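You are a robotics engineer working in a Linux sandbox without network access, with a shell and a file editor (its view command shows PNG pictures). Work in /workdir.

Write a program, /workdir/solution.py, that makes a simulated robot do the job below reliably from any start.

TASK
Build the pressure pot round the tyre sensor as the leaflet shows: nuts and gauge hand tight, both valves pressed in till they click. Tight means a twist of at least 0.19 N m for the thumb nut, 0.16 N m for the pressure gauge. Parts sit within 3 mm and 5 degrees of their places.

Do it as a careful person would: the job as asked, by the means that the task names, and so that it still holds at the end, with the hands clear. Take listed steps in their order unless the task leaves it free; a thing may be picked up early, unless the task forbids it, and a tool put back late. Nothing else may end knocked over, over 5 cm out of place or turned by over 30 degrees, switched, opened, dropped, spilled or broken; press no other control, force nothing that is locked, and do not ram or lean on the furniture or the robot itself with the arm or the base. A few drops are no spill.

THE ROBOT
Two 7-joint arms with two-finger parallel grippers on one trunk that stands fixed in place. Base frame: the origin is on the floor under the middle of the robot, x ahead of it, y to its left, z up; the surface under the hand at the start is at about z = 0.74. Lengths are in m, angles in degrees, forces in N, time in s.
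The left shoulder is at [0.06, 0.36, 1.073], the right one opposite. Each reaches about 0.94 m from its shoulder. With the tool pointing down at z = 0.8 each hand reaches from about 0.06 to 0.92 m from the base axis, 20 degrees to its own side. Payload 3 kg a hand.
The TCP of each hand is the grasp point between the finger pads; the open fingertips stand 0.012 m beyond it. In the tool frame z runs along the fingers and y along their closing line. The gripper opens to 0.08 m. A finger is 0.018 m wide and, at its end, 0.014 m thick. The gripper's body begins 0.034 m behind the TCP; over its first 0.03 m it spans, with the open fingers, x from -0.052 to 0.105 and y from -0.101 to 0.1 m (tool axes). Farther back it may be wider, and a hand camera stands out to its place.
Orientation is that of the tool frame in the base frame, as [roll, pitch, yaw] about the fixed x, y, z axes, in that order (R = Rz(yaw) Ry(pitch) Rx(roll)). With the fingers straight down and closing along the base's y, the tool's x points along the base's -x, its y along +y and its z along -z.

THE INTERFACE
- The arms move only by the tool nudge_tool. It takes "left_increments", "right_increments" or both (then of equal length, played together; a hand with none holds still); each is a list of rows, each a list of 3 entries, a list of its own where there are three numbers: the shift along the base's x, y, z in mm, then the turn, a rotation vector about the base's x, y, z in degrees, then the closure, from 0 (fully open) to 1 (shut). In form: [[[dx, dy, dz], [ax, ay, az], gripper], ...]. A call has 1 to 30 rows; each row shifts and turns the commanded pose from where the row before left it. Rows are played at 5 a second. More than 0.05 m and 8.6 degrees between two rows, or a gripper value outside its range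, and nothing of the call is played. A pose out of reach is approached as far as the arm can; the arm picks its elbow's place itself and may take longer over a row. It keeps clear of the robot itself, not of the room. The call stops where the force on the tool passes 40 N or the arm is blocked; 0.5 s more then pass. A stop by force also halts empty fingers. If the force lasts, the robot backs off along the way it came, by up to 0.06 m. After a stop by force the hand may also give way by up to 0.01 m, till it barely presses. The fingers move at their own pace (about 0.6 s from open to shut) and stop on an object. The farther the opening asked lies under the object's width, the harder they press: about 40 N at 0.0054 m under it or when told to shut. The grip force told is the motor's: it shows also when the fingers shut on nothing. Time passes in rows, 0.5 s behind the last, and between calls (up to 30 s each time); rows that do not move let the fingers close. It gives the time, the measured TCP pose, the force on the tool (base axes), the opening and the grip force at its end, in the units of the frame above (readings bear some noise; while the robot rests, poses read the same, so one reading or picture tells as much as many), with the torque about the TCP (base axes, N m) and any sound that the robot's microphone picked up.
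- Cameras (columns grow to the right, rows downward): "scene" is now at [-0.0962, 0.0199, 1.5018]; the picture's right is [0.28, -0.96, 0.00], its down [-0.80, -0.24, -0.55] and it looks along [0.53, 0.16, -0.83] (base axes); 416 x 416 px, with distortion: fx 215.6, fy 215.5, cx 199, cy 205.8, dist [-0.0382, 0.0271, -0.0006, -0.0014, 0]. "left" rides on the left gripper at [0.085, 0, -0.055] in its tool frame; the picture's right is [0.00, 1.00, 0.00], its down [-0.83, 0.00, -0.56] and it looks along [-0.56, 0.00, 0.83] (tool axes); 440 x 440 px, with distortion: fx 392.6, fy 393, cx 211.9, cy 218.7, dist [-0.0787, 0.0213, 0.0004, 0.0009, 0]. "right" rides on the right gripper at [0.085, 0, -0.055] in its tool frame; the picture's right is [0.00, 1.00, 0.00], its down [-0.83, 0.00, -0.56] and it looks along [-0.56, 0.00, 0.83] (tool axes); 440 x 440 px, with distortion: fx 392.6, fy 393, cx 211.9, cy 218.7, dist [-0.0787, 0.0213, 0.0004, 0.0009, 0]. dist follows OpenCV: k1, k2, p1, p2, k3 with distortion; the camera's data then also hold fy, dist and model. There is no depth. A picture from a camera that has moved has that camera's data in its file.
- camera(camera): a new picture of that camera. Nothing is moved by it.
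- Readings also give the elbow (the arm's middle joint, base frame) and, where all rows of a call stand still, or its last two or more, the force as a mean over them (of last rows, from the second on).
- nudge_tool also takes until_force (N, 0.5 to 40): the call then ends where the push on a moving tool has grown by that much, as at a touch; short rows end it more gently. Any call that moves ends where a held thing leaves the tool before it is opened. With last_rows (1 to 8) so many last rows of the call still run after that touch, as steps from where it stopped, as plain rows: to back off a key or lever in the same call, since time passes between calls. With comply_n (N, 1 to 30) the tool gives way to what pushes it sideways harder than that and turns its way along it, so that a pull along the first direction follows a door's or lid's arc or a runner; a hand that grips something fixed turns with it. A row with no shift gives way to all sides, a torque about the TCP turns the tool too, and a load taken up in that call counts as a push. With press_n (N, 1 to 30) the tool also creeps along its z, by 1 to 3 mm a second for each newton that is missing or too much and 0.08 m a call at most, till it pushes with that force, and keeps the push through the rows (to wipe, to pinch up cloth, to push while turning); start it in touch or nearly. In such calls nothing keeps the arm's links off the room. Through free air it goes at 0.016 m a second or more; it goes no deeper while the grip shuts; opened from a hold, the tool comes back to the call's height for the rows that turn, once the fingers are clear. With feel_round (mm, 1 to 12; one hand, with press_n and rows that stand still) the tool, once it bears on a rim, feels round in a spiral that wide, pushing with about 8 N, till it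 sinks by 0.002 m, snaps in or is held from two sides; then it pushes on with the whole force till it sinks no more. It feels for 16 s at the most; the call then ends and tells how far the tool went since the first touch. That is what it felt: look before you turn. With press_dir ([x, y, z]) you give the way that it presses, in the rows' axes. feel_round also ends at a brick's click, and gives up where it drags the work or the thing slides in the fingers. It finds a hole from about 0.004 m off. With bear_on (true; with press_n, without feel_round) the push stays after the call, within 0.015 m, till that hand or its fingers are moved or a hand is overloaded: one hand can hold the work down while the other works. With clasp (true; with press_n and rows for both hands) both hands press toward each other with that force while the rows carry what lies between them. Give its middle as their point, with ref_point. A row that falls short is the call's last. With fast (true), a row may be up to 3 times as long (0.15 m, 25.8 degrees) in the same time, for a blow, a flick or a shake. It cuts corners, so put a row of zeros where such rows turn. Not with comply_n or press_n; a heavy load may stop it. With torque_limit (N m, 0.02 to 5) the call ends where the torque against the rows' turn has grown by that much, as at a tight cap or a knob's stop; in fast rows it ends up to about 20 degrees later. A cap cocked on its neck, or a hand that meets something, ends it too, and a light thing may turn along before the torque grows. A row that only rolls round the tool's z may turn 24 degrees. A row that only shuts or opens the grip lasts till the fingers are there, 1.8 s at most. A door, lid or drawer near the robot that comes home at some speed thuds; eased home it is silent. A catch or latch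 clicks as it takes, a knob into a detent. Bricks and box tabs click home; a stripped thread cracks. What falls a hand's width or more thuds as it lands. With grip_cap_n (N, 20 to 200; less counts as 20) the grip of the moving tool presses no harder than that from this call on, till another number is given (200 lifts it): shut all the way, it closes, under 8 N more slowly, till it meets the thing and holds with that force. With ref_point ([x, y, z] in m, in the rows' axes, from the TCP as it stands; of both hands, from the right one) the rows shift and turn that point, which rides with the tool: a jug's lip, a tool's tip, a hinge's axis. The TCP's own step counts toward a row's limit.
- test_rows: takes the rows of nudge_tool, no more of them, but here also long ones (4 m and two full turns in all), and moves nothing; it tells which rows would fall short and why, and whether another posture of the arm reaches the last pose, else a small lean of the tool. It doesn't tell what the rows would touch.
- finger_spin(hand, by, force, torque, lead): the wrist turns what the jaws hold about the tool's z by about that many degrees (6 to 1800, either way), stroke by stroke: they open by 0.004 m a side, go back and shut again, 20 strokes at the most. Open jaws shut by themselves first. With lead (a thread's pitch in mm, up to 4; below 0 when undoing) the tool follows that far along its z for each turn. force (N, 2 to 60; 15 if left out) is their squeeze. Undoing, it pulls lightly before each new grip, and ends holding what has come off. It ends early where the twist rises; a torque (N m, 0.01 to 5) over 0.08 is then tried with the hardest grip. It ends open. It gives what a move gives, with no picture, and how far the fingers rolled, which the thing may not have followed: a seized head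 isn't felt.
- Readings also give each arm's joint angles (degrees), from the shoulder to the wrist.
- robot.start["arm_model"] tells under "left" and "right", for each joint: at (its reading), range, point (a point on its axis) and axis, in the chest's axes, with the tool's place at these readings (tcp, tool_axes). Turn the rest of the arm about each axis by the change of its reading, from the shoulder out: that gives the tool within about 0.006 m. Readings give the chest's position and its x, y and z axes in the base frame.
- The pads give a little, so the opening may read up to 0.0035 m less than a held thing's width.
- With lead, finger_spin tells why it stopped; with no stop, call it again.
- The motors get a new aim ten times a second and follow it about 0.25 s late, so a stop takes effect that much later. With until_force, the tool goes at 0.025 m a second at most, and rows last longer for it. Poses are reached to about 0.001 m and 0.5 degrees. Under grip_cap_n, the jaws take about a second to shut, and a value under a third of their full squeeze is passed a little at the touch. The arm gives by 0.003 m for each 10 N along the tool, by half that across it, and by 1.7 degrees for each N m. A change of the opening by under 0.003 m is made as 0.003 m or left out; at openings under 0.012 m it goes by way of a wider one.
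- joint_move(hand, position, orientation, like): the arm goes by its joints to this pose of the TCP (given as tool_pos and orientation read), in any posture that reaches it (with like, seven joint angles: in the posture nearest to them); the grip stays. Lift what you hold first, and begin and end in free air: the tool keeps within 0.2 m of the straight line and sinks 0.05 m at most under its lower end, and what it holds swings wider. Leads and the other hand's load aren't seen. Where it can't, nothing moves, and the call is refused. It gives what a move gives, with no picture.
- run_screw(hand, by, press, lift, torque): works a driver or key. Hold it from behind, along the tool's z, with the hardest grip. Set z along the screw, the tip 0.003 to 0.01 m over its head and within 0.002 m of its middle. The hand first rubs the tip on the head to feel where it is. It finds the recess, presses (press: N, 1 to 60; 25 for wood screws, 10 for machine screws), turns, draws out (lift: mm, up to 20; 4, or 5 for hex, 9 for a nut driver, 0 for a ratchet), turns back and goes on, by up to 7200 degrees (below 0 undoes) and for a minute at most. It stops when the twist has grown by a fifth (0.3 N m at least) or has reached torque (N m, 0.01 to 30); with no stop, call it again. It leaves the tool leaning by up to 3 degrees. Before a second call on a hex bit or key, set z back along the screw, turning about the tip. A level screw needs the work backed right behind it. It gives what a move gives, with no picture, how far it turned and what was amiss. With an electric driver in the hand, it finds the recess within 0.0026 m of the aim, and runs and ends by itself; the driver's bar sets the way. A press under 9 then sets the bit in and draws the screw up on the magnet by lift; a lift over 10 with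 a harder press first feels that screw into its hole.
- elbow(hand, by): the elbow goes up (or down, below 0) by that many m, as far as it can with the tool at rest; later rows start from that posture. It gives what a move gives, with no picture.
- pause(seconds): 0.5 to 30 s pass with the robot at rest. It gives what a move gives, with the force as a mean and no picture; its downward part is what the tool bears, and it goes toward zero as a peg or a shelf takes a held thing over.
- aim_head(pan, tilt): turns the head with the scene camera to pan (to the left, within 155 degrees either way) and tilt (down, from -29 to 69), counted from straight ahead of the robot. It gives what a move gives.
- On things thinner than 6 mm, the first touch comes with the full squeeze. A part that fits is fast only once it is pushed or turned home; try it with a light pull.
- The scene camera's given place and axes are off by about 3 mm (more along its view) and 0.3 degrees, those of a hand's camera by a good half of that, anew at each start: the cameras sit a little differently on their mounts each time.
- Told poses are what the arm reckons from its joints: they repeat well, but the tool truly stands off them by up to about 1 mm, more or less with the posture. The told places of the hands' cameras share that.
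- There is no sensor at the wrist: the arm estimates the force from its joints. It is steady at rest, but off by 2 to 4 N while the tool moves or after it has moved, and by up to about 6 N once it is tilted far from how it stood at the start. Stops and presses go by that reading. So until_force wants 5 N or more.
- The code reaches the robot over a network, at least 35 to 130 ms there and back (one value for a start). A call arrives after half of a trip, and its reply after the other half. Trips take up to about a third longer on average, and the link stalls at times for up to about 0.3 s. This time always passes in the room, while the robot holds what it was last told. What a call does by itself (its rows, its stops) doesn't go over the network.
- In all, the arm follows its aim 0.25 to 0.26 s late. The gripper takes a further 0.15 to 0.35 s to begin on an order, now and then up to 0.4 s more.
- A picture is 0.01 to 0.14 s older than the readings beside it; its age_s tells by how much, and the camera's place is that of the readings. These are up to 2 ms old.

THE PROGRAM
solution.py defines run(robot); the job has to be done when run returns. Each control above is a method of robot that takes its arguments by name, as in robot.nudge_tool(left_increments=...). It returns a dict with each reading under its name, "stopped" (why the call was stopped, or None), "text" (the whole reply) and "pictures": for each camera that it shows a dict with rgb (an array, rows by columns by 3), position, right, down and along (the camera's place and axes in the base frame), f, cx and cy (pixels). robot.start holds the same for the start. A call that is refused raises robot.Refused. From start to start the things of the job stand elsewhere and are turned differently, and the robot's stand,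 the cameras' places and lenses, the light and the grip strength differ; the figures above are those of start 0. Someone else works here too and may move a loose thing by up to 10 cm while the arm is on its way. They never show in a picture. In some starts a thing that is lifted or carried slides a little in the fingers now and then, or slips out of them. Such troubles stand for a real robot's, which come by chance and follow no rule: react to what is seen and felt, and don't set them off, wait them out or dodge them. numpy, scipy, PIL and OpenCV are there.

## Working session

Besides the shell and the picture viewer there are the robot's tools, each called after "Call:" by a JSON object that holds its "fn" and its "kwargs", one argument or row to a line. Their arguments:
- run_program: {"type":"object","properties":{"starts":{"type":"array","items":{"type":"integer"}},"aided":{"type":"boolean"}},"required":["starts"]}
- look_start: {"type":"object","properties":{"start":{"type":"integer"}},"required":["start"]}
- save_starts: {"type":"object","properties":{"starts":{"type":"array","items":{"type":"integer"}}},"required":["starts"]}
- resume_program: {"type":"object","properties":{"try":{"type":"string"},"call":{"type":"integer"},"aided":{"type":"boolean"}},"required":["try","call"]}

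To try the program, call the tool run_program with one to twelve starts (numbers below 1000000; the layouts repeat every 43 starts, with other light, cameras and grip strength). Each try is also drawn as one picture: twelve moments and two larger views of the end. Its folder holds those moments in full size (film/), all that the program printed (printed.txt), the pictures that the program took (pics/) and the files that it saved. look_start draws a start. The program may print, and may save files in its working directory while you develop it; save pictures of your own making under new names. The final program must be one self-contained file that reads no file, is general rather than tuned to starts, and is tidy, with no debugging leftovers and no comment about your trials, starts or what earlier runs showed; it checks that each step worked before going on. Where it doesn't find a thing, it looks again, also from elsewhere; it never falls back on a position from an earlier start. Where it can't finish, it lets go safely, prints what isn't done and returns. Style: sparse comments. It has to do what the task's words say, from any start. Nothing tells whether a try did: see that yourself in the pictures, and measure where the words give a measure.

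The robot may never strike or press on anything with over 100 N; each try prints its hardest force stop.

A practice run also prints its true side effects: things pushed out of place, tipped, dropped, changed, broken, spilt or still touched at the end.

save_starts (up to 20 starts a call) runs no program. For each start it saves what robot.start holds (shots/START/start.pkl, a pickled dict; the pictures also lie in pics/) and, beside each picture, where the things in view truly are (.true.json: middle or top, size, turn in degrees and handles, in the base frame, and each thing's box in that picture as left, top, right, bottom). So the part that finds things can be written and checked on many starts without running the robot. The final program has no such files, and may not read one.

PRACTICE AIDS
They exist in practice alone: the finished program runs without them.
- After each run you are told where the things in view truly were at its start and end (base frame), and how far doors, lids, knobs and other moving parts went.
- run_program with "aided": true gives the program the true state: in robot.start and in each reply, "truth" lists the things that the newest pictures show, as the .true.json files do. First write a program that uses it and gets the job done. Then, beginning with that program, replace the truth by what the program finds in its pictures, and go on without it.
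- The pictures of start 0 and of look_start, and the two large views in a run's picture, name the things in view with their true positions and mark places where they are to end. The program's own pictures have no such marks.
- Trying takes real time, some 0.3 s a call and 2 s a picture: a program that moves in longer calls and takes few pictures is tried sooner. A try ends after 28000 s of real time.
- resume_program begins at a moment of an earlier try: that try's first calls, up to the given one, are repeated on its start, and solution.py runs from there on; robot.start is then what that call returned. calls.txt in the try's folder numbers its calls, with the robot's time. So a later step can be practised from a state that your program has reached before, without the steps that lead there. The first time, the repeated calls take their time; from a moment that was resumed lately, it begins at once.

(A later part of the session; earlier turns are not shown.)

```bash
cd /workdir; cat src/a_geom.py src/b_models.py
```

```text
import contextlib
import copy
import functools
import itertools

import cv2
import numpy as np
from scipy import ndimage
from scipy.spatial.transform import Rotation

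# Lengths are in mm, angles in degrees, poses are 4 x 4 matrices in the base frame.
X, Y, Z = np.eye(3)
TABLE_Z, BOARD_Z = 740.0, 751.0
DOWN = np.diag([-1.0, 1.0, -1.0])


def unit(v):
    v = np.asarray(v, float)
    return v / (np.linalg.norm(v, axis=-1, keepdims=True) + 1e-12)


def turn(axis, angle=1.0):
    return Rotation.from_rotvec(np.asarray(axis, float) * angle, degrees=True).as_matrix()


def rotvec(R):
    return Rotation.from_matrix(R).as_rotvec(degrees=True)


def pose(p=(0, 0, 0), R=np.eye(3)):
    T = np.eye(4)
    T[:3, :3], T[:3, 3] = R, p
    return T


def flat(x, y, z, yaw=0.0):
    return pose((x, y, z), turn(Z, yaw))


def inv(T):
    return pose(-T[:3, :3].T @ T[:3, 3], T[:3, :3].T)


def apply(T, P):
    return np.asarray(P, float) @ T[:3, :3].T + T[:3, 3]


def shifted(T, d):
    return pose(T[:3, 3] + d, T[:3, :3])


def yaw_of(v):
    return float(np.degrees(np.arctan2(v[1], v[0])))


def heading(yaw):
    return np.array([np.cos(np.radians(yaw)), np.sin(np.radians(yaw)), 0.0])


def wrap(a, period=360.0):
    return (a + period / 2) % period - period / 2


def angle(a, b):
    return float(np.degrees(np.arccos(np.clip(unit(a) @ unit(b), -1, 1))))


def swing(a, b):
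    """The smallest rotation that takes direction a to b."""
    axis = np.cross(unit(a), unit(b))
    if np.linalg.norm(axis) < 1e-9:
        axis = np.cross(a, X if abs(unit(a)[0]) < 0.9 else Y)
    return turn(unit(axis), angle(a, b))


def gap(a, b):
    return float(np.linalg.norm(np.asarray(a)[:2] - np.asarray(b)[:2]))


class Round:
    """A cylinder, bored or not, along the z of its own frame."""

    def __init__(self, r, z0, z1, bore=0.0, at=None, rims="tb", wall=True, holes="tb", arcs=None, colour="grey"):
        self.r, self.z0, self.z1, self.bore = r, z0, z1, bore
        self.at = np.eye(4) if at is None else at
        self.wall, self.arcs, self.colour, self.glass = wall, arcs, colour, colour in ("teal", None)
        ends = {"t": z1, "b": z0}
        self.circles = [(r, ends[e]) for e in rims] + [(bore, ends[e]) for e in holes if bore]
        ring = np.array([heading(a) for a in range(0, 360, 15)])
        self.corners = np.vstack([r * ring + z * Z for z in (z0, z1)])
        self.mouths = [bore * ring + z * Z for z in (z0, z1) if bore]

    def lines(self, eye, step):
        P, D = [np.zeros((0, 3))], [np.zeros((0, 3))]
        for r, z in self.circles:
            a = np.linspace(0, 2 * np.pi, max(12, int(2 * np.pi * r / step)), endpoint=False)
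            if self.arcs and r == self.r:
                a = a[self.arcs(np.degrees(a))]
            P.append(np.c_[r * np.cos(a), r * np.sin(a), np.full(len(a), z)])
            D.append(np.c_[-np.sin(a), np.cos(a), np.zeros(len(a))])
        far = np.hypot(eye[0], eye[1])
        if self.wall and far > self.r:
            n = max(1, int((self.z1 - self.z0) / step))
            z = self.z0 + (np.arange(n) + 0.5) * (self.z1 - self.z0) / n
            for side in (-1, 1):
                a = np.arctan2(eye[1], eye[0]) + side * np.arccos(self.r / far)
                P.append(np.c_[np.full(n, self.r * np.cos(a)), np.full(n, self.r * np.sin(a)), z])
                D.append(np.tile(Z, (n, 1)))
        return np.vstack(P), np.vstack(D)

    def hides(self, P, eye, margin):
        d = eye - P
        dz = np.where(abs(d[:, 2]) < 1e-6, 1e-6, d[:, 2])
        ta, tb = (self.z0 - margin - P[:, 2]) / dz, (self.z1 + margin - P[:, 2]) / dz
        lo, hi = np.maximum(np.minimum(ta, tb), 0), np.minimum(np.maximum(ta, tb), 1)
        p, d = P[:, :2], d[:, :2]
        near = np.clip(-(p * d).sum(1) / ((d * d).sum(1) + 1e-9), lo, np.maximum(lo, hi))
        r_lo, r_hi, r_near = (np.linalg.norm(p + t[:, None] * d, axis=1) for t in (lo, hi, near))
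        return (lo < hi) & (r_near < self.r + margin) & (np.maximum(r_lo, r_hi) > self.bore - margin)

    def distance(self, P):
        rho = np.hypot(P[..., 0], P[..., 1])
        dr = np.maximum(rho - self.r, self.bore - rho) if self.bore else rho - self.r
        dz = np.maximum(P[..., 2] - self.z1, self.z0 - P[..., 2])
        return np.hypot(np.maximum(dr, 0), np.maximum(dz, 0)) + np.minimum(np.maximum(dr, dz), 0)

    def shell(self, step):
        rings = [(self.r, z) for z in np.linspace(self.z0, self.z1, int((self.z1 - self.z0) / step) + 2)]
        rings += [(r, z) for r in np.arange(self.bore, self.r, step) for z in (self.z0, self.z1)]
        P = []
        for r, z in rings:
            a = np.linspace(0, 2 * np.pi, max(8, int(2 * np.pi * r / step)), endpoint=False)
            P.append(np.c_[r * np.cos(a), r * np.sin(a), np.full(len(a), z)])
        return np.vstack(P)


class Block:
    """A box whose upright edges may be rounded."""

    mouths = ()

    def __init__(self, xs, ys, zs, corner=0.0, at=None, rims="tb", colour="grey"):
        self.lo, self.hi = np.array([xs, ys, zs], float).T
        self.at = np.eye(4) if at is None else at
        self.corner, self.rims, self.colour, self.glass = corner, rims, colour, colour is None
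        ring = self.outline(corner / 2)[0] if corner else np.array([[x, y, 0] for x in xs for y in ys])
        self.corners = np.vstack([ring + z * Z for z in zs])

    def outline(self, step):
        c, (x0, y0, _), (x1, y1, _) = self.corner, self.lo, self.hi
        hubs = np.array([[x1 - c, y1 - c, 0], [x0 + c, y1 - c, 0], [x0 + c, y0 + c, 0], [x1 - c, y0 + c, 0]])
        P, D = [], []
        for k in range(4):
            n = int(c * np.pi / 2 / step)
            for a in 90 * k + (np.arange(n) + 0.5) * 90 / max(n, 1):
                P.append([hubs[k] + c * heading(a)])
                D.append([heading(a + 90)])
            side = hubs[(k + 1) % 4] - hubs[k]
            n = int(np.linalg.norm(side) / step)
            P.append(hubs[k] + c * heading(90 * k + 90) + np.outer((np.arange(n) + 0.5) / max(n, 1), side))
            D.append(np.tile(unit(side), (n, 1)))
        return np.vstack(P), np.vstack(D)

    def lines(self, eye, step):
        if not self.rims:
            return np.zeros((0, 3)), np.zeros((0, 3))
        P, D = self.outline(step)
        ends = {"t": self.hi[2], "b": self.lo[2]}
        return np.vstack([P + ends[e] * Z for e in self.rims]), np.vstack([D] * len(self.rims))

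    def hides(self, P, eye, margin):
        if self.corner:
            t = np.linspace(0, 1, 25) ** 2 * np.linalg.norm(self.hi - self.lo)
            return (self.distance(P[:, None] + unit(eye - P)[:, None] * t[:, None]) < margin).any(1)
        d = np.where(abs(eye - P) < 1e-6, 1e-6, eye - P)
        ta, tb = (self.lo - margin - P) / d, (self.hi + margin - P) / d
        return np.maximum(np.minimum(ta, tb).max(1), 0) < np.minimum(np.maximum(ta, tb).min(1), 1)

    def distance(self, P):
        q = abs(P - (self.lo + self.hi) / 2) - (self.hi - self.lo) / 2
        a, b = q[..., 0] + self.corner, q[..., 1] + self.corner
        dr = np.hypot(np.maximum(a, 0), np.maximum(b, 0)) + np.minimum(np.maximum(a, b), 0) - self.corner
        return np.hypot(np.maximum(dr, 0), np.maximum(q[..., 2], 0)) + np.minimum(np.maximum(dr, q[..., 2]), 0)

    def shell(self, step):
        axes = [np.linspace(a, b, max(2, int(np.ceil((b - a) / step)) + 1)) for a, b in zip(self.lo, self.hi)]
        P = np.stack(np.meshgrid(*axes, indexing="ij"), -1).reshape(-1, 3)
        return P[((P == self.lo) | (P == self.hi)).any(1)]


class Wire:
    """Edges to be seen, with no body."""

    glass = True

    def __init__(self, points):
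        self.points, self.at = np.array(points, float), np.eye(4)

    def lines(self, eye, step):
        P, D = [], []
        for a, b in zip(self.points, self.points[1:]):
            n = max(1, int(np.linalg.norm(b - a) / step))
            P.append(a + np.outer((np.arange(n) + 0.5) / n, b - a))
            D.append(np.tile(unit(b - a), (n, 1)))
        return np.vstack(P), np.vstack(D)


def hidden(P, eye, bodies, margin):
    """Which points the (shape, pose) pairs hide from the eye."""
    out = np.zeros(len(P), bool)
    for shape, T in bodies:
        for piece in shape:
            if not piece.glass:
                back = inv(T @ piece.at)
                out |= piece.hides(apply(back, P), apply(back, eye), margin)
    return out


def distance(P, bodies):
    out = np.full(np.shape(P)[:-1], 1e4)
    for shape, T in bodies:
        for piece in shape:
            out = np.minimum(out, piece.distance(apply(inv(T @ piece.at), P)))
    return out


@functools.lru_cache(1024)
def piece_shell(piece, step):
    return apply(piece.at, piece.shell(step))


def shell(shape, step):
    return np.vstack([piece_shell(piece, step) for piece in shape])


def placed(shape, T):
    """The shape as it lies in a frame where its pose is T."""
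    pieces = [copy.copy(piece) for piece in shape]
    for piece in pieces:
        piece.at = T @ piece.at
    return pieces
ROD_RADIUS, ROD_TOP, PLATE_TOP, DISC_TOP, SOCKET_TOP = 61.0, 106.0, 16.0, 26.0, 30.0
SEAL_HEIGHT, TUBE_HEIGHT, LID_PLATE, LID_TOP, WASHER_HEIGHT = 5.0, 55.0, 8.0, 28.0, 3.0
LID_LEVEL = PLATE_TOP + 2 * SEAL_HEIGHT + TUBE_HEIGHT
RODS = [ROD_RADIUS * heading(a) for a in (0, 120, 240)]
SOCKETS = {"safety valve": np.array([-78.0, -55.0, SOCKET_TOP]), "filler valve": np.array([-78.0, 55.0, SOCKET_TOP])}
VALVE_STEM, GAUGE_STEM, BRACKET_HEIGHT = 11.7, 9.0, 6.0
STEM = pose((14.5, 0, 8.3), turn(Y, 69.7))

SHAPES = {
    "base": [Block((-96.6, 77.3), (-79.4, 79.4), (2.3, PLATE_TOP - 0.3), colour="blue"), Block((-94, 75), (-77, 77), (0, 2), rims="", colour=None),
             Round(46.7, PLATE_TOP, 22, rims="t", wall=False), Round(45.6, 22, DISC_TOP, rims="t", wall=False),
             Block((-23.5, 11.5), (-36, 36), (DISC_TOP, DISC_TOP + BRACKET_HEIGHT), rims="", colour=None),
             Round(10.8, PLATE_TOP, SOCKET_TOP - 0.2, 3.7, pose(SOCKETS["safety valve"] * [1, 1, 0]), holes="t", colour="red"),
             Round(10.8, PLATE_TOP, SOCKET_TOP - 0.2, 6.05, pose(SOCKETS["filler valve"] * [1, 1, 0]), holes="t", colour="brass"),
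             *[Round(2.95, PLATE_TOP, ROD_TOP - 1.3, at=pose(p), rims="") for p in RODS],
             *[Round(2.15, ROD_TOP - 1.3, ROD_TOP - 0.3, at=pose(p), rims="t", wall=False) for p in RODS]],
    "safety valve": [Round(3.4, 0, 11.5, rims="b"), Round(7.8, 11.5, 29.5, rims="b", colour="red"),
                     Round(9.75, 29.5, 37.2, colour="red")],
    "filler valve": [Round(4.8, 0, 11.6, rims="b", colour="brass"), Round(8.8, 11.6, 27.6, colour="brass"),
                     Round(6, 27.6, 29.5, rims="", wall=False, colour="brass"), Round(3.6, 29.5, 47.3, rims="t", colour="brass")],
    "sensor": [Block((-14.5, 14.5), (-33, 33), (0.1, 13.1), 8, colour="black"), Block((-8.1, 8.1), (3.8, 26.1), (13.4, 13.41), rims="t"),
               Round(6.7, 3, 20, at=STEM, rims="t"), Round(4.4, 20, 31, at=STEM, rims="", wall=False),
               Round(3.7, 31, 37.5, at=STEM, colour="brass")],
    "seal": [Round(56.4, 0.3, SEAL_HEIGHT - 0.6, 48.3, colour="red")],
    "tube": [Round(54.45, 0, TUBE_HEIGHT - 1, 48.4, colour="teal")],
    "lid": [Round(56.9, 0.2, LID_PLATE - 0.3, arcs=lambda a: abs(wrap(a, 120)) > 11.5),
            Round(16.1, LID_PLATE - 0.3, LID_TOP - 0.8, 6.35, holes="t"),
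            *[Round(12, 0.2, LID_PLATE - 0.3, 3.45, flat(*p, yaw_of(p)), arcs=lambda a: abs(wrap(a)) < 112) for p in RODS]],
    "washer": [Round(8.8, 0, WASHER_HEIGHT, 3.8)],
    "nut": [Round(7.4, 0, 5, 3.1, rims="b", colour="brass"), Round(12.6, 5, 14.3, 3.4, colour="black")],
    "gauge": [Round(5, 0, 18.5, rims="b", colour="brass"), Round(24.9, 18.5, 34.7, colour="black"), Round(25.3, 34.7, 39.8, rims="t"),
              Round(22.4, 39.8, 39.81, rims="t", wall=False)],
}

# The board's frame lies on its top face, x away from the robot.
PEGS = [np.array([-35.0, y, 8.0]) for y in (-150, -205, -260)]
HOLDER_TOP = 14.3
HOLDERS = {kind: Round(radius, 0, HOLDER_TOP, bore, flat(x, -330, 0), holes="t")
           for kind, x, radius, bore in (("safety valve", -75, 12.2, 4.3), ("filler valve", 0, 13.6, 5.6), ("gauge", 95, 13.6, 5.6))}
RAILS = [Block((x - 60, x + 60), (y + s - 2.5, y + s + 2.5), (0, 8), rims="t")
         for x, y in ((85, 330), (-65, 330), (80, -190)) for s in (-30, 30)]
BOARD = [Block((-165, 165), (-400, 400), (TABLE_Z - BOARD_Z, 0), rims="t"), *HOLDERS.values(), *RAILS,
         *[Round(5.5, 0, 8, at=pose(p * [1, 1, 0]), rims="", wall=False) for p in PEGS]]
FLOOR = [Block((x, x + 100), (y, y + 200), (-1, 0)) for x in (-299, -199, -99) for y in range(-700, 700, 200)]
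# The leaflet's frame lies on the table at the middle of its front foot.
LEAFLET = [Block((-2, 100), (-222, 222), (0, 290), at=pose(R=turn(Y, 20)))]

MOUNT = pose((85, 0, -54.45), np.array([Y, -unit([0.8266, 0, 0.5628]), unit([-0.5628, 0, 0.8266])]).T)
PAD_OUTLINE = np.array([
    [9.81, 8.74, -2.06], [9.82, 8.52, 9.22], [9.68, -1.95, 9.11], [1.66, 0.23, 13.06], [1.49, 0.29, 11.02],
    [-3.29, 0.22, 13.18], [-8.02, 0.21, 11.98], [-10.3, 0.5, 7.39], [-6.39, 0.48, 2.37], [-9.46, 0.25, 1.98],
    [-6.73, -0.85, -5.9], [-7.22, 7.55, -5.82]])
TIP = 12.0
PALM = [Block((-23.5, 23.5), (-103, 103), (-70, -34)), Block((-31, 31), (-103, 103), (-120, -70)),
        Block((-53, -23), (-19, 19), (-80, -41)),
        Block((-20, 20), (-18, 18), (-26, 1), at=MOUNT @ pose(R=turn(Z, 90))),
        Block((23, 80), (-7, 7), (-100, -70)), Round(47, -260, -107)]


@functools.lru_cache(64)
def fingers(opening):
    half = opening / 2
    return [Block((-w, w), sorted((s * (half + a), s * (half + b))), zs)
            for s in (-1, 1) for w, a, b, zs in ((9, 0, 14.5, (-6, TIP)), (10, 7, 21, (-16, -6)), (11, 11, 27, (-34, -16)))]


def pad_outlines(opening):
    return [Wire((PAD_OUTLINE + Y * opening / 2) * [1, s, 1]) for s in (-1, 1)]
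```

```bash
cd /workdir; cat src/e_arm.py src/c_vision.py
```

```text
LET_GO = "left the tool"
STRETCHED = 28.0


class Trouble(Exception):
    """A step did not go as it should."""


class Unreachable(Trouble):
    """No posture does what is wanted."""


class Refusal(Trouble):
    """The robot did not take a call."""


class Slipped(Trouble):
    """What a hand held has left it."""


class Chain:
    """The kinematics of one arm, for many postures at once."""

    def __init__(self, model, chest):
        self.at = np.array(model["at"], float)
        self.low, self.high = np.array(model["range"], float).T
        self.points = apply(chest, 1000 * np.array(model["point"]))
        self.axes = unit(np.array(model["axis"]) @ chest[:3, :3].T)
        self.tool = chest @ pose(1000 * np.array(model["tcp"]), np.array(model["tool_axes"]).T)

    def forward(self, q):
        R, p = np.tile(np.eye(3), (len(q), 1, 1)), np.zeros((len(q), 3))
        points, axes = [], []
        for k in range(7):
            points.append(R @ self.points[k] + p)
            axes.append(R @ self.axes[k])
            R = R @ turn(np.outer(q[:, k] - self.at[k], self.axes[k]))
            p = points[-1] - R @ self.points[k]
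        return R @ self.tool[:3, :3], R @ self.tool[:3, 3] + p, np.stack(points, 1), np.stack(axes, 1)

    def solve(self, poses, seed, rounds):
        """Joint angles for the poses with the last joint left unbounded, and how far each falls short."""
        q = np.array(np.broadcast_to(seed, (len(poses), 7)), float)
        for _ in range(rounds + 1):
            R, p, points, axes = self.forward(q)
            error = np.c_[(poses[:, :3, 3] - p) / 300, np.radians(rotvec(poses[:, :3, :3] @ R.transpose(0, 2, 1)))]
            if abs(error).max() < 2e-5:
                break
            J = np.concatenate([np.cross(axes, p[:, None] - points) / 300, axes], 2)
            step = (J @ np.linalg.solve(J.transpose(0, 2, 1) @ J + 2e-3 * np.eye(6), error[..., None]))[..., 0]
            q += np.degrees(step * np.minimum(1, 0.3 / (abs(step).max(1, keepdims=True) + 1e-9)))
            q[:, :6] = np.clip(q[:, :6], self.low[:6], self.high[:6])
        return q, 300 * np.linalg.norm(error, axis=1)

    def postures(self, poses):
        """Joint angles near the rest posture, whatever the roll about the tool."""
        upright = np.array([pose(T[:3, 3], swing(self.tool[:3, 2], T[:3, 2]) @ self.tool[:3, :3]) for T in poses])
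        keys, first, back = np.unique(upright.round(2).reshape(-1, 16), axis=0, return_index=True, return_inverse=True)
        q, short = self.solve(upright[first], self.at, 30)
        q, short = q[back.ravel()], short[back.ravel()]
        R, _, _, axes = self.forward(q)
        middle = (self.low[6] + self.high[6]) / 2
        q[:, 6] = middle + wrap(q[:, 6] + (rotvec(poses[:, :3, :3] @ R.transpose(0, 2, 1)) * axes[:, 6]).sum(1) - middle)
        return q, short

    def strain(self, q, short):
        """Nought for an easy posture, growing towards the joints' limits, a stretched arm or wrist and the elbow swung over."""
        room = np.minimum(q - self.low, self.high - q)
        cost = (np.clip(1 - room / 35, 0, None) ** 2).sum(1) * 4 + np.clip((60 - q[:, 3]) / 20, 0, None) ** 2
        cost += np.clip((abs(q[:, 2]) - 90) / 30, 0, None) ** 2 + np.clip((22 - q[:, 5]) / 10, 0, 2.2) ** 2
        return np.where((short < 1) & (room.min(1) > 4) & (q[:, 3] > STRETCHED + 5), cost, np.inf)

    def roll_room(self, q):
        """How far the wrist can still roll in the sense of screwing in, and against it."""
        room = self.high[6] - q[6], q[6] - self.low[6]
        return room if self.axes[6] @ self.tool[:3, 2] > 0 else room[::-1]


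def between(A, B, stride=40.0, twist=None):
    """Poses from A to B, one a row, rolling by the given twist about the tool."""
    lean = rotvec(swing(A[:3, 2], B[:3, 2]))
    if twist is None:
        twist = yaw_of((turn(lean) @ A[:3, :3]).T @ B[:3, 0])
    shift = B[:3, 3] - A[:3, 3]
    n = int(max(np.linalg.norm(shift) / stride, np.hypot(np.linalg.norm(lean), twist) / 8.2)) + 1
    return [pose(A[:3, 3] + k / n * shift, turn(lean, k / n) @ A[:3, :3] @ turn(Z, twist * k / n)) for k in range(1, n + 1)]


def ahead(T, d):
    return shifted(T, d * T[:3, 2])


def raised(T, height):
    return shifted(T, Z * max(0, height - T[2, 3]))


class Link:
    """The robot and its latest readings."""

    def __init__(self, robot):
        self.robot, self.state, self.sounds = robot, robot.start, []

    def call(self, name, **arguments):
        try:
            reply = getattr(self.robot, name)(**arguments)
        except self.robot.Refused as refusal:
            raise Refusal(f"{name} was refused: {refusal}") from None
        if "time_s" in reply:
            self.state = reply
        if reply.get("heard"):
            self.sounds.append(str(reply["heard"]))
            log("heard", reply["heard"])  #D
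        return reply


class Arm:
    def __init__(self, link, name):
        self.link, self.name = link, name
        self.side = 1 if name == "left" else -1
        state = link.state
        chest = pose(1000 * np.array(state["chest position"]), np.array(state["chest axes"]).T)
        self.chain = Chain(state["arm_model"][name], chest)
        self.aim, self.closure = self.tool, 0.0
        self.rest, self.shunned = pose((360, 440 * self.side, 1080), DOWN), []
        self.mount, self.tint = MOUNT, None
        self.held, self.hold, self.grasp, self.mishaps = None, None, None, 0

    def reading(self, what):
        return np.array(self.link.state[f"{self.name}_{what}"], float)

    @property
    def tool(self):
        return pose(1000 * self.reading("tool_pos"), Rotation.from_euler("xyz", self.reading("orientation"), degrees=True).as_matrix())

    @property
    def joints(self):
        return self.reading("joint angles")

    @property
    def opening(self):
        return 1000 * float(self.reading("grip_width"))

    def rows(self, poses):
        return [[(B[:3, 3] - A[:3, 3]).tolist(), rotvec(B[:3, :3] @ A[:3, :3].T).tolist(), self.closure]
                for A, B in zip([self.aim, *poses], poses)]

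    def play(self, poses, **options):
        for k in range(0, len(poses), 30):
            chunk = poses[k:k + 30]
            reply = self.link.call("nudge_tool", **{self.name + "_increments": self.rows(chunk)}, **options)
            self.aim = self.tool if reply["stopped"] or "press_n" in options else chunk[-1]
            if reply["stopped"]:
                self.check_hold()
                break
        return reply

    def check_hold(self):
        if self.held and (LET_GO in (self.link.state["stopped"] or "") or self.opening < self.grasp.width / 3):
            raise Slipped(f"the {self.held.kind} slipped out of the fingers")

    def follow(self, poses):
        """Go through the poses in free air."""
        goal = poses[-1]
        for _ in range(3):
            reply = self.play(poses)
            miss = inv(goal) @ self.tool
            if not reply["stopped"] and np.linalg.norm(miss[:3, 3]) < 3.5 and np.linalg.norm(rotvec(miss[:3, :3])) < 2:
                return
            log("short", six(miss), reply["stopped"])  #D
            self.aim = self.tool
            if np.linalg.norm(miss[:3, 3]) > 15 or reply["stopped"] and LET_GO not in reply["stopped"]:
                break
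            poses = between(self.aim, goal, 5)
        raise Unreachable(f"the {self.name} hand did not get there: {reply['stopped']}")

    def line(self, T, stride=20.0):
        self.follow(between(self.aim, T, stride))

    def trim(self, T, within=0.35, tries=4):
        """Take out what the arm's friction leaves between the tool and the pose."""
        for _ in range(tries):
            now = self.tool
            error = T[:3, 3] - now[:3, 3]
            if np.linalg.norm(error) < within:
                break
            self.play([pose(self.aim[:3, 3] + 0.7 * error, T[:3, :3])])

    def guarded(self, T, force, stride=4.0):
        """Move until something pushes back; tells whether it did."""
        return bool(self.play(between(self.aim, T, stride), until_force=force)["stopped"])

    def feel_in(self, width=3, force=8):
        self.play([self.aim], press_n=force, feel_round=width, press_dir=[0, 0, -1])
        log("feel", news(self.link.state))  #D

    def grip(self, opening, **options):
        self.closure = float(np.clip(1 - opening / 80, 0, 1))
        return self.play([self.aim], **options)

    def picture(self):
        return View(self.link.call("camera", camera=self.name)["pictures"][self.name], self)

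    def track(self, poses, q=None):
        """The joint angles with which the arm would follow these poses, or None if it cannot."""
        chain, path = self.chain, [self.joints if q is None else q]
        least = min(2, min(chain.roll_room(path[0])) - 4)
        for T in poses:
            seed = path[-1].copy()
            seed[3] = max(seed[3], STRETCHED + 4)
            q, short = chain.solve(T[None], seed, 3)
            if short[0] > 6 or q[0, 3] < STRETCHED or min(chain.roll_room(q[0])) < least:
                return None
            path.append(q[0])

    def easiest(self, T):
        return self.chain.postures(T[None])[0][0]

    def raise_elbow(self):
        easy, real = self.chain.forward(np.array([self.easiest(self.aim), self.joints]))[2][:, 3, 2]
        if easy - real > 25:
            self.link.call("elbow", hand=self.name, by=float(easy - real) / 1000)
            log("elbow", r1(easy - real), r1(self.joints, 0), r1(self.easiest(self.aim), 0), six(inv(self.aim) @ self.tool))  #D
            self.aim = self.tool

    def jump(self, T):
        """Go by the joints to the easiest posture for a pose."""
        self.link.call("joint_move", hand=self.name, position=(T[:3, 3] / 1000).tolist(), like=self.easiest(T).tolist(),
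                       orientation=Rotation.from_matrix(T[:3, :3]).as_euler("xyz", degrees=True).tolist())
        log("jump", r1(self.joints, 0), r1(self.easiest(T), 0), six(inv(T) @ self.tool), news(self.link.state))  #D
        self.aim = self.tool
        self.check_hold()
class View:
    """A picture with its camera; a hand's view also knows where the tool and the fingers were."""

    def __init__(self, picture, arm=None):
        u, _, vt = np.linalg.svd(np.array([picture["right"], picture["down"], picture["along"]], float).T)
        self.told = pose(1000 * np.array(picture["position"], float), u @ vt)
        self.camera = self.told
        self.focal = np.array([picture["f"], picture.get("fy", picture["f"])], float)
        self.centre = np.array([picture["cx"], picture["cy"]], float)
        self.dist = np.array(picture.get("dist", np.zeros(5)), float)
        self.rgb = np.asarray(picture["rgb"], np.float32)
        self.size = np.array(self.rgb.shape[1::-1])
        self.arm, self.covers, self.shades = arm, [], None
        if arm:
            self.tool, self.opening = self.told @ inv(MOUNT), arm.opening
            self.camera, self.covers = self.tool @ arm.mount, [(fingers(self.opening), self.tool)]
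        r, g, b = cv2.split(cv2.GaussianBlur(self.rgb, (0, 0), 0.7) / np.median(self.rgb, axis=(0, 1)).clip(1)
                            * np.median(self.rgb[..., 1]))
        tones = cv2.merge([(r + g + b) / 3, 1.5 * (r - g), 1.5 * (b - g)])
        self.slopes = [cv2.Scharr(tones, cv2.CV_32F, k, 1 - k) / 32 for k in (1, 0)]
        self.light = cv2.GaussianBlur(tones[..., 0], (0, 0), 2)
        self.grain = float(np.median(np.linalg.norm(self.slopes[0], axis=-1)))

    @property
    def eye(self):
        return self.camera[:3, 3]

    def from_tool(self):
        """The same view with the tool's frame for the world."""
        view = copy.copy(self)
        view.camera, view.covers = self.arm.mount, [(fingers(self.opening), np.eye(4))]
        return view

    def project(self, P):
        q = (np.asarray(P, float) - self.eye) @ self.camera[:3, :3]
        depth = np.maximum(q[..., 2], 1.0)
        x, y = np.clip(q[..., 0] / depth, -2, 2), np.clip(q[..., 1] / depth, -2, 2)
        k1, k2, p1, p2, k3 = self.dist
        r = x * x + y * y
        return self.centre + self.focal * np.stack(
            [x * k + 2 * p1 * x * y + p2 * (r + 2 * x * x), y * k + p1 * (r + 2 * y * y) + 2 * p2 * x * y], -1)

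    def rays(self, uv):
        K = np.array([[self.focal[0], 0, self.centre[0]], [0, self.focal[1], self.centre[1]], [0, 0, 1]])
        xy = cv2.undistortPoints(np.asarray(uv, float).reshape(-1, 1, 2), K, self.dist)[:, 0]
        return unit(np.c_[xy, np.ones(len(xy))] @ self.camera[:3, :3].T)

    def on_level(self, uv, z):
        d = self.rays(uv)
        return self.eye + d * ((z - self.eye[2]) / np.minimum(d[:, 2], -1e-3))[:, None]

    def inside(self, uv, margin=3):
        return ((uv > margin) & (uv < self.size - 1 - margin)).all(-1)

    def edge_strength(self, uv, normal):
        """Contrast across the given normals at these pixels, against the picture's grain."""
        u, v = (np.ascontiguousarray(uv[..., k], np.float32) for k in (0, 1))
        gx, gy = (cv2.remap(s, u, v, cv2.INTER_CUBIC) for s in self.slopes)
        nx, ny = normal[..., 0, None], normal[..., 1, None]
        across = np.linalg.norm(gx * nx + gy * ny, axis=-1)
        along = np.linalg.norm(gy * nx - gx * ny, axis=-1)
        return np.maximum(across - 0.7 * along, 0)


class Trace:
    """The visible edges of a posed shape in one view, and the picture's edges along their normals."""

    def __init__(self, view, shape, T, reach, covers=(), spacing=3.0):
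        step = spacing * np.linalg.norm(T[:3, 3] - view.eye) / view.focal[0]
        P, D = [], []
        for piece in shape:
            at = T @ piece.at
            p, d = piece.lines(apply(inv(at), view.eye), step)
            P.append(apply(at, p))
            D.append(d @ at[:3, :3].T)
        P, D = np.vstack(P), np.vstack(D)
        keep = view.inside(view.project(P))
        P, D = P[keep], D[keep]
        keep = ~(hidden(P, view.eye, [(shape, T), *covers], -0.15) | hidden(P, view.eye, view.covers, 0.7))
        P, D = P[keep], D[keep]
        uv = view.project(P)
        jac = np.stack([(view.project(P + 0.1 * e) - uv) / 0.1 for e in (X, Y, Z)], -1)
        tangent = unit(np.einsum("nij,nj->ni", jac, D))
        self.view, self.P, self.uv = view, P, uv
        self.normal = np.c_[-tangent[:, 1], tangent[:, 0]]
        self.pull = np.einsum("ni,nij->nj", self.normal, jac)
        self.light = view.light[uv[:, 1].astype(int), uv[:, 0].astype(int)]
        self.offsets = np.arange(-reach, reach + 0.1, 0.5)
        if not len(P):
            self.profile = np.zeros((0, len(self.offsets)))
            return
        at = uv[:, None] + self.normal[:, None] * self.offsets[:, None]
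        normal = np.broadcast_to(self.normal[:, None], at.shape)
        self.profile = sum(view.edge_strength(at + k * tangent[:, None], normal) for k in (-1, 0, 1)) / 3

    def peaks(self):
        e = self.profile
        left, mid, right = e[:, :-2], e[:, 1:-1], e[:, 2:]
        top = (mid >= left) & (mid > right)
        place = self.offsets[1:-1] + 0.25 * np.clip((left - right) / np.minimum(left - 2 * mid + right, -1e-9), -1, 1)
        soft = 2 * self.view.grain + 0.015 * self.light[:, None]
        return place, top * mid ** 2 / (mid ** 2 + soft ** 2)

    def match(self, shift, width):
        """For each edge point, the likely offset of its edge in the picture and how sure that is."""
        place, weight = self.peaks()
        w = weight * np.exp(-0.5 * ((place - shift[:, None]) / width) ** 2)
        total = w.sum(1)
        return (w * place).sum(1) / (total + 1e-9), total / (total + 0.25)

    def support(self, width):
        place, weight = self.peaks()
        return (weight * np.exp(-0.5 * (place / width) ** 2)).max(1, initial=0)

    def about(self, centre):
        return np.c_[self.pull, np.radians(np.cross(self.P - centre, self.pull))]


def moved(T, x):
    return pose(T[:3, 3] + x[:3], turn(x[3:]) @ T[:3, :3])


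def fit(views, shape, T, spread, widths=(3.0, 1.5, 0.8), covers=(), spacing=3.0):
    """Pull a shape onto the edges in the views. spread: how far each shift and turn may be off."""
    prior = np.diag(1 / np.square(np.asarray(spread, float) + 1e-4))
    start = T
    for width in widths:
        traces = [Trace(v, shape, T, 2.5 * width + 2, covers, spacing) for v in views]
        jac = [t.about(T[:3, 3]) for t in traces]
        off = np.r_[T[:3, 3] - start[:3, 3], rotvec(T[:3, :3] @ start[:3, :3].T)]
        x = np.zeros(6)
        for _ in range(4):
            H, g = prior.copy(), -prior @ off
            for t, J in zip(traces, jac):
                target, sure = t.match(J @ x, width)
                Jw = J.T * sure / (2 * width) ** 2
                H += Jw @ J
                g += Jw @ target
            x = np.linalg.solve(H, g)
        T = moved(T, x)
    return T, support(views, shape, T, covers, spacing)


def support(views, shape, T, covers=(), spacing=3.0, width=0.8):
    """The share of the shape's visible edges that the views bear out."""
    s = np.concatenate([Trace(v, shape, T, 2 * width + 1.5, covers, spacing).support(width) for v in views])
    return float(s.sum() / (len(s) + 3))


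def find_mount(view):
    """Where the camera really sits on its hand, from the outline of the open finger pads."""
    bare = copy.copy(view)
    bare.camera, bare.covers = MOUNT, []
    T, share = max((fit([bare], pad_outlines(view.opening), pose(depth * MOUNT[:3, 2]), [2, 2, 2, 0.1, 0.1, 0.1],
                        (8, 5, 3, 1.5, 0.8, 0.8), spacing=2) for depth in (0, -4, 4)), key=lambda found: found[1])
    return inv(T) @ MOUNT, share
```

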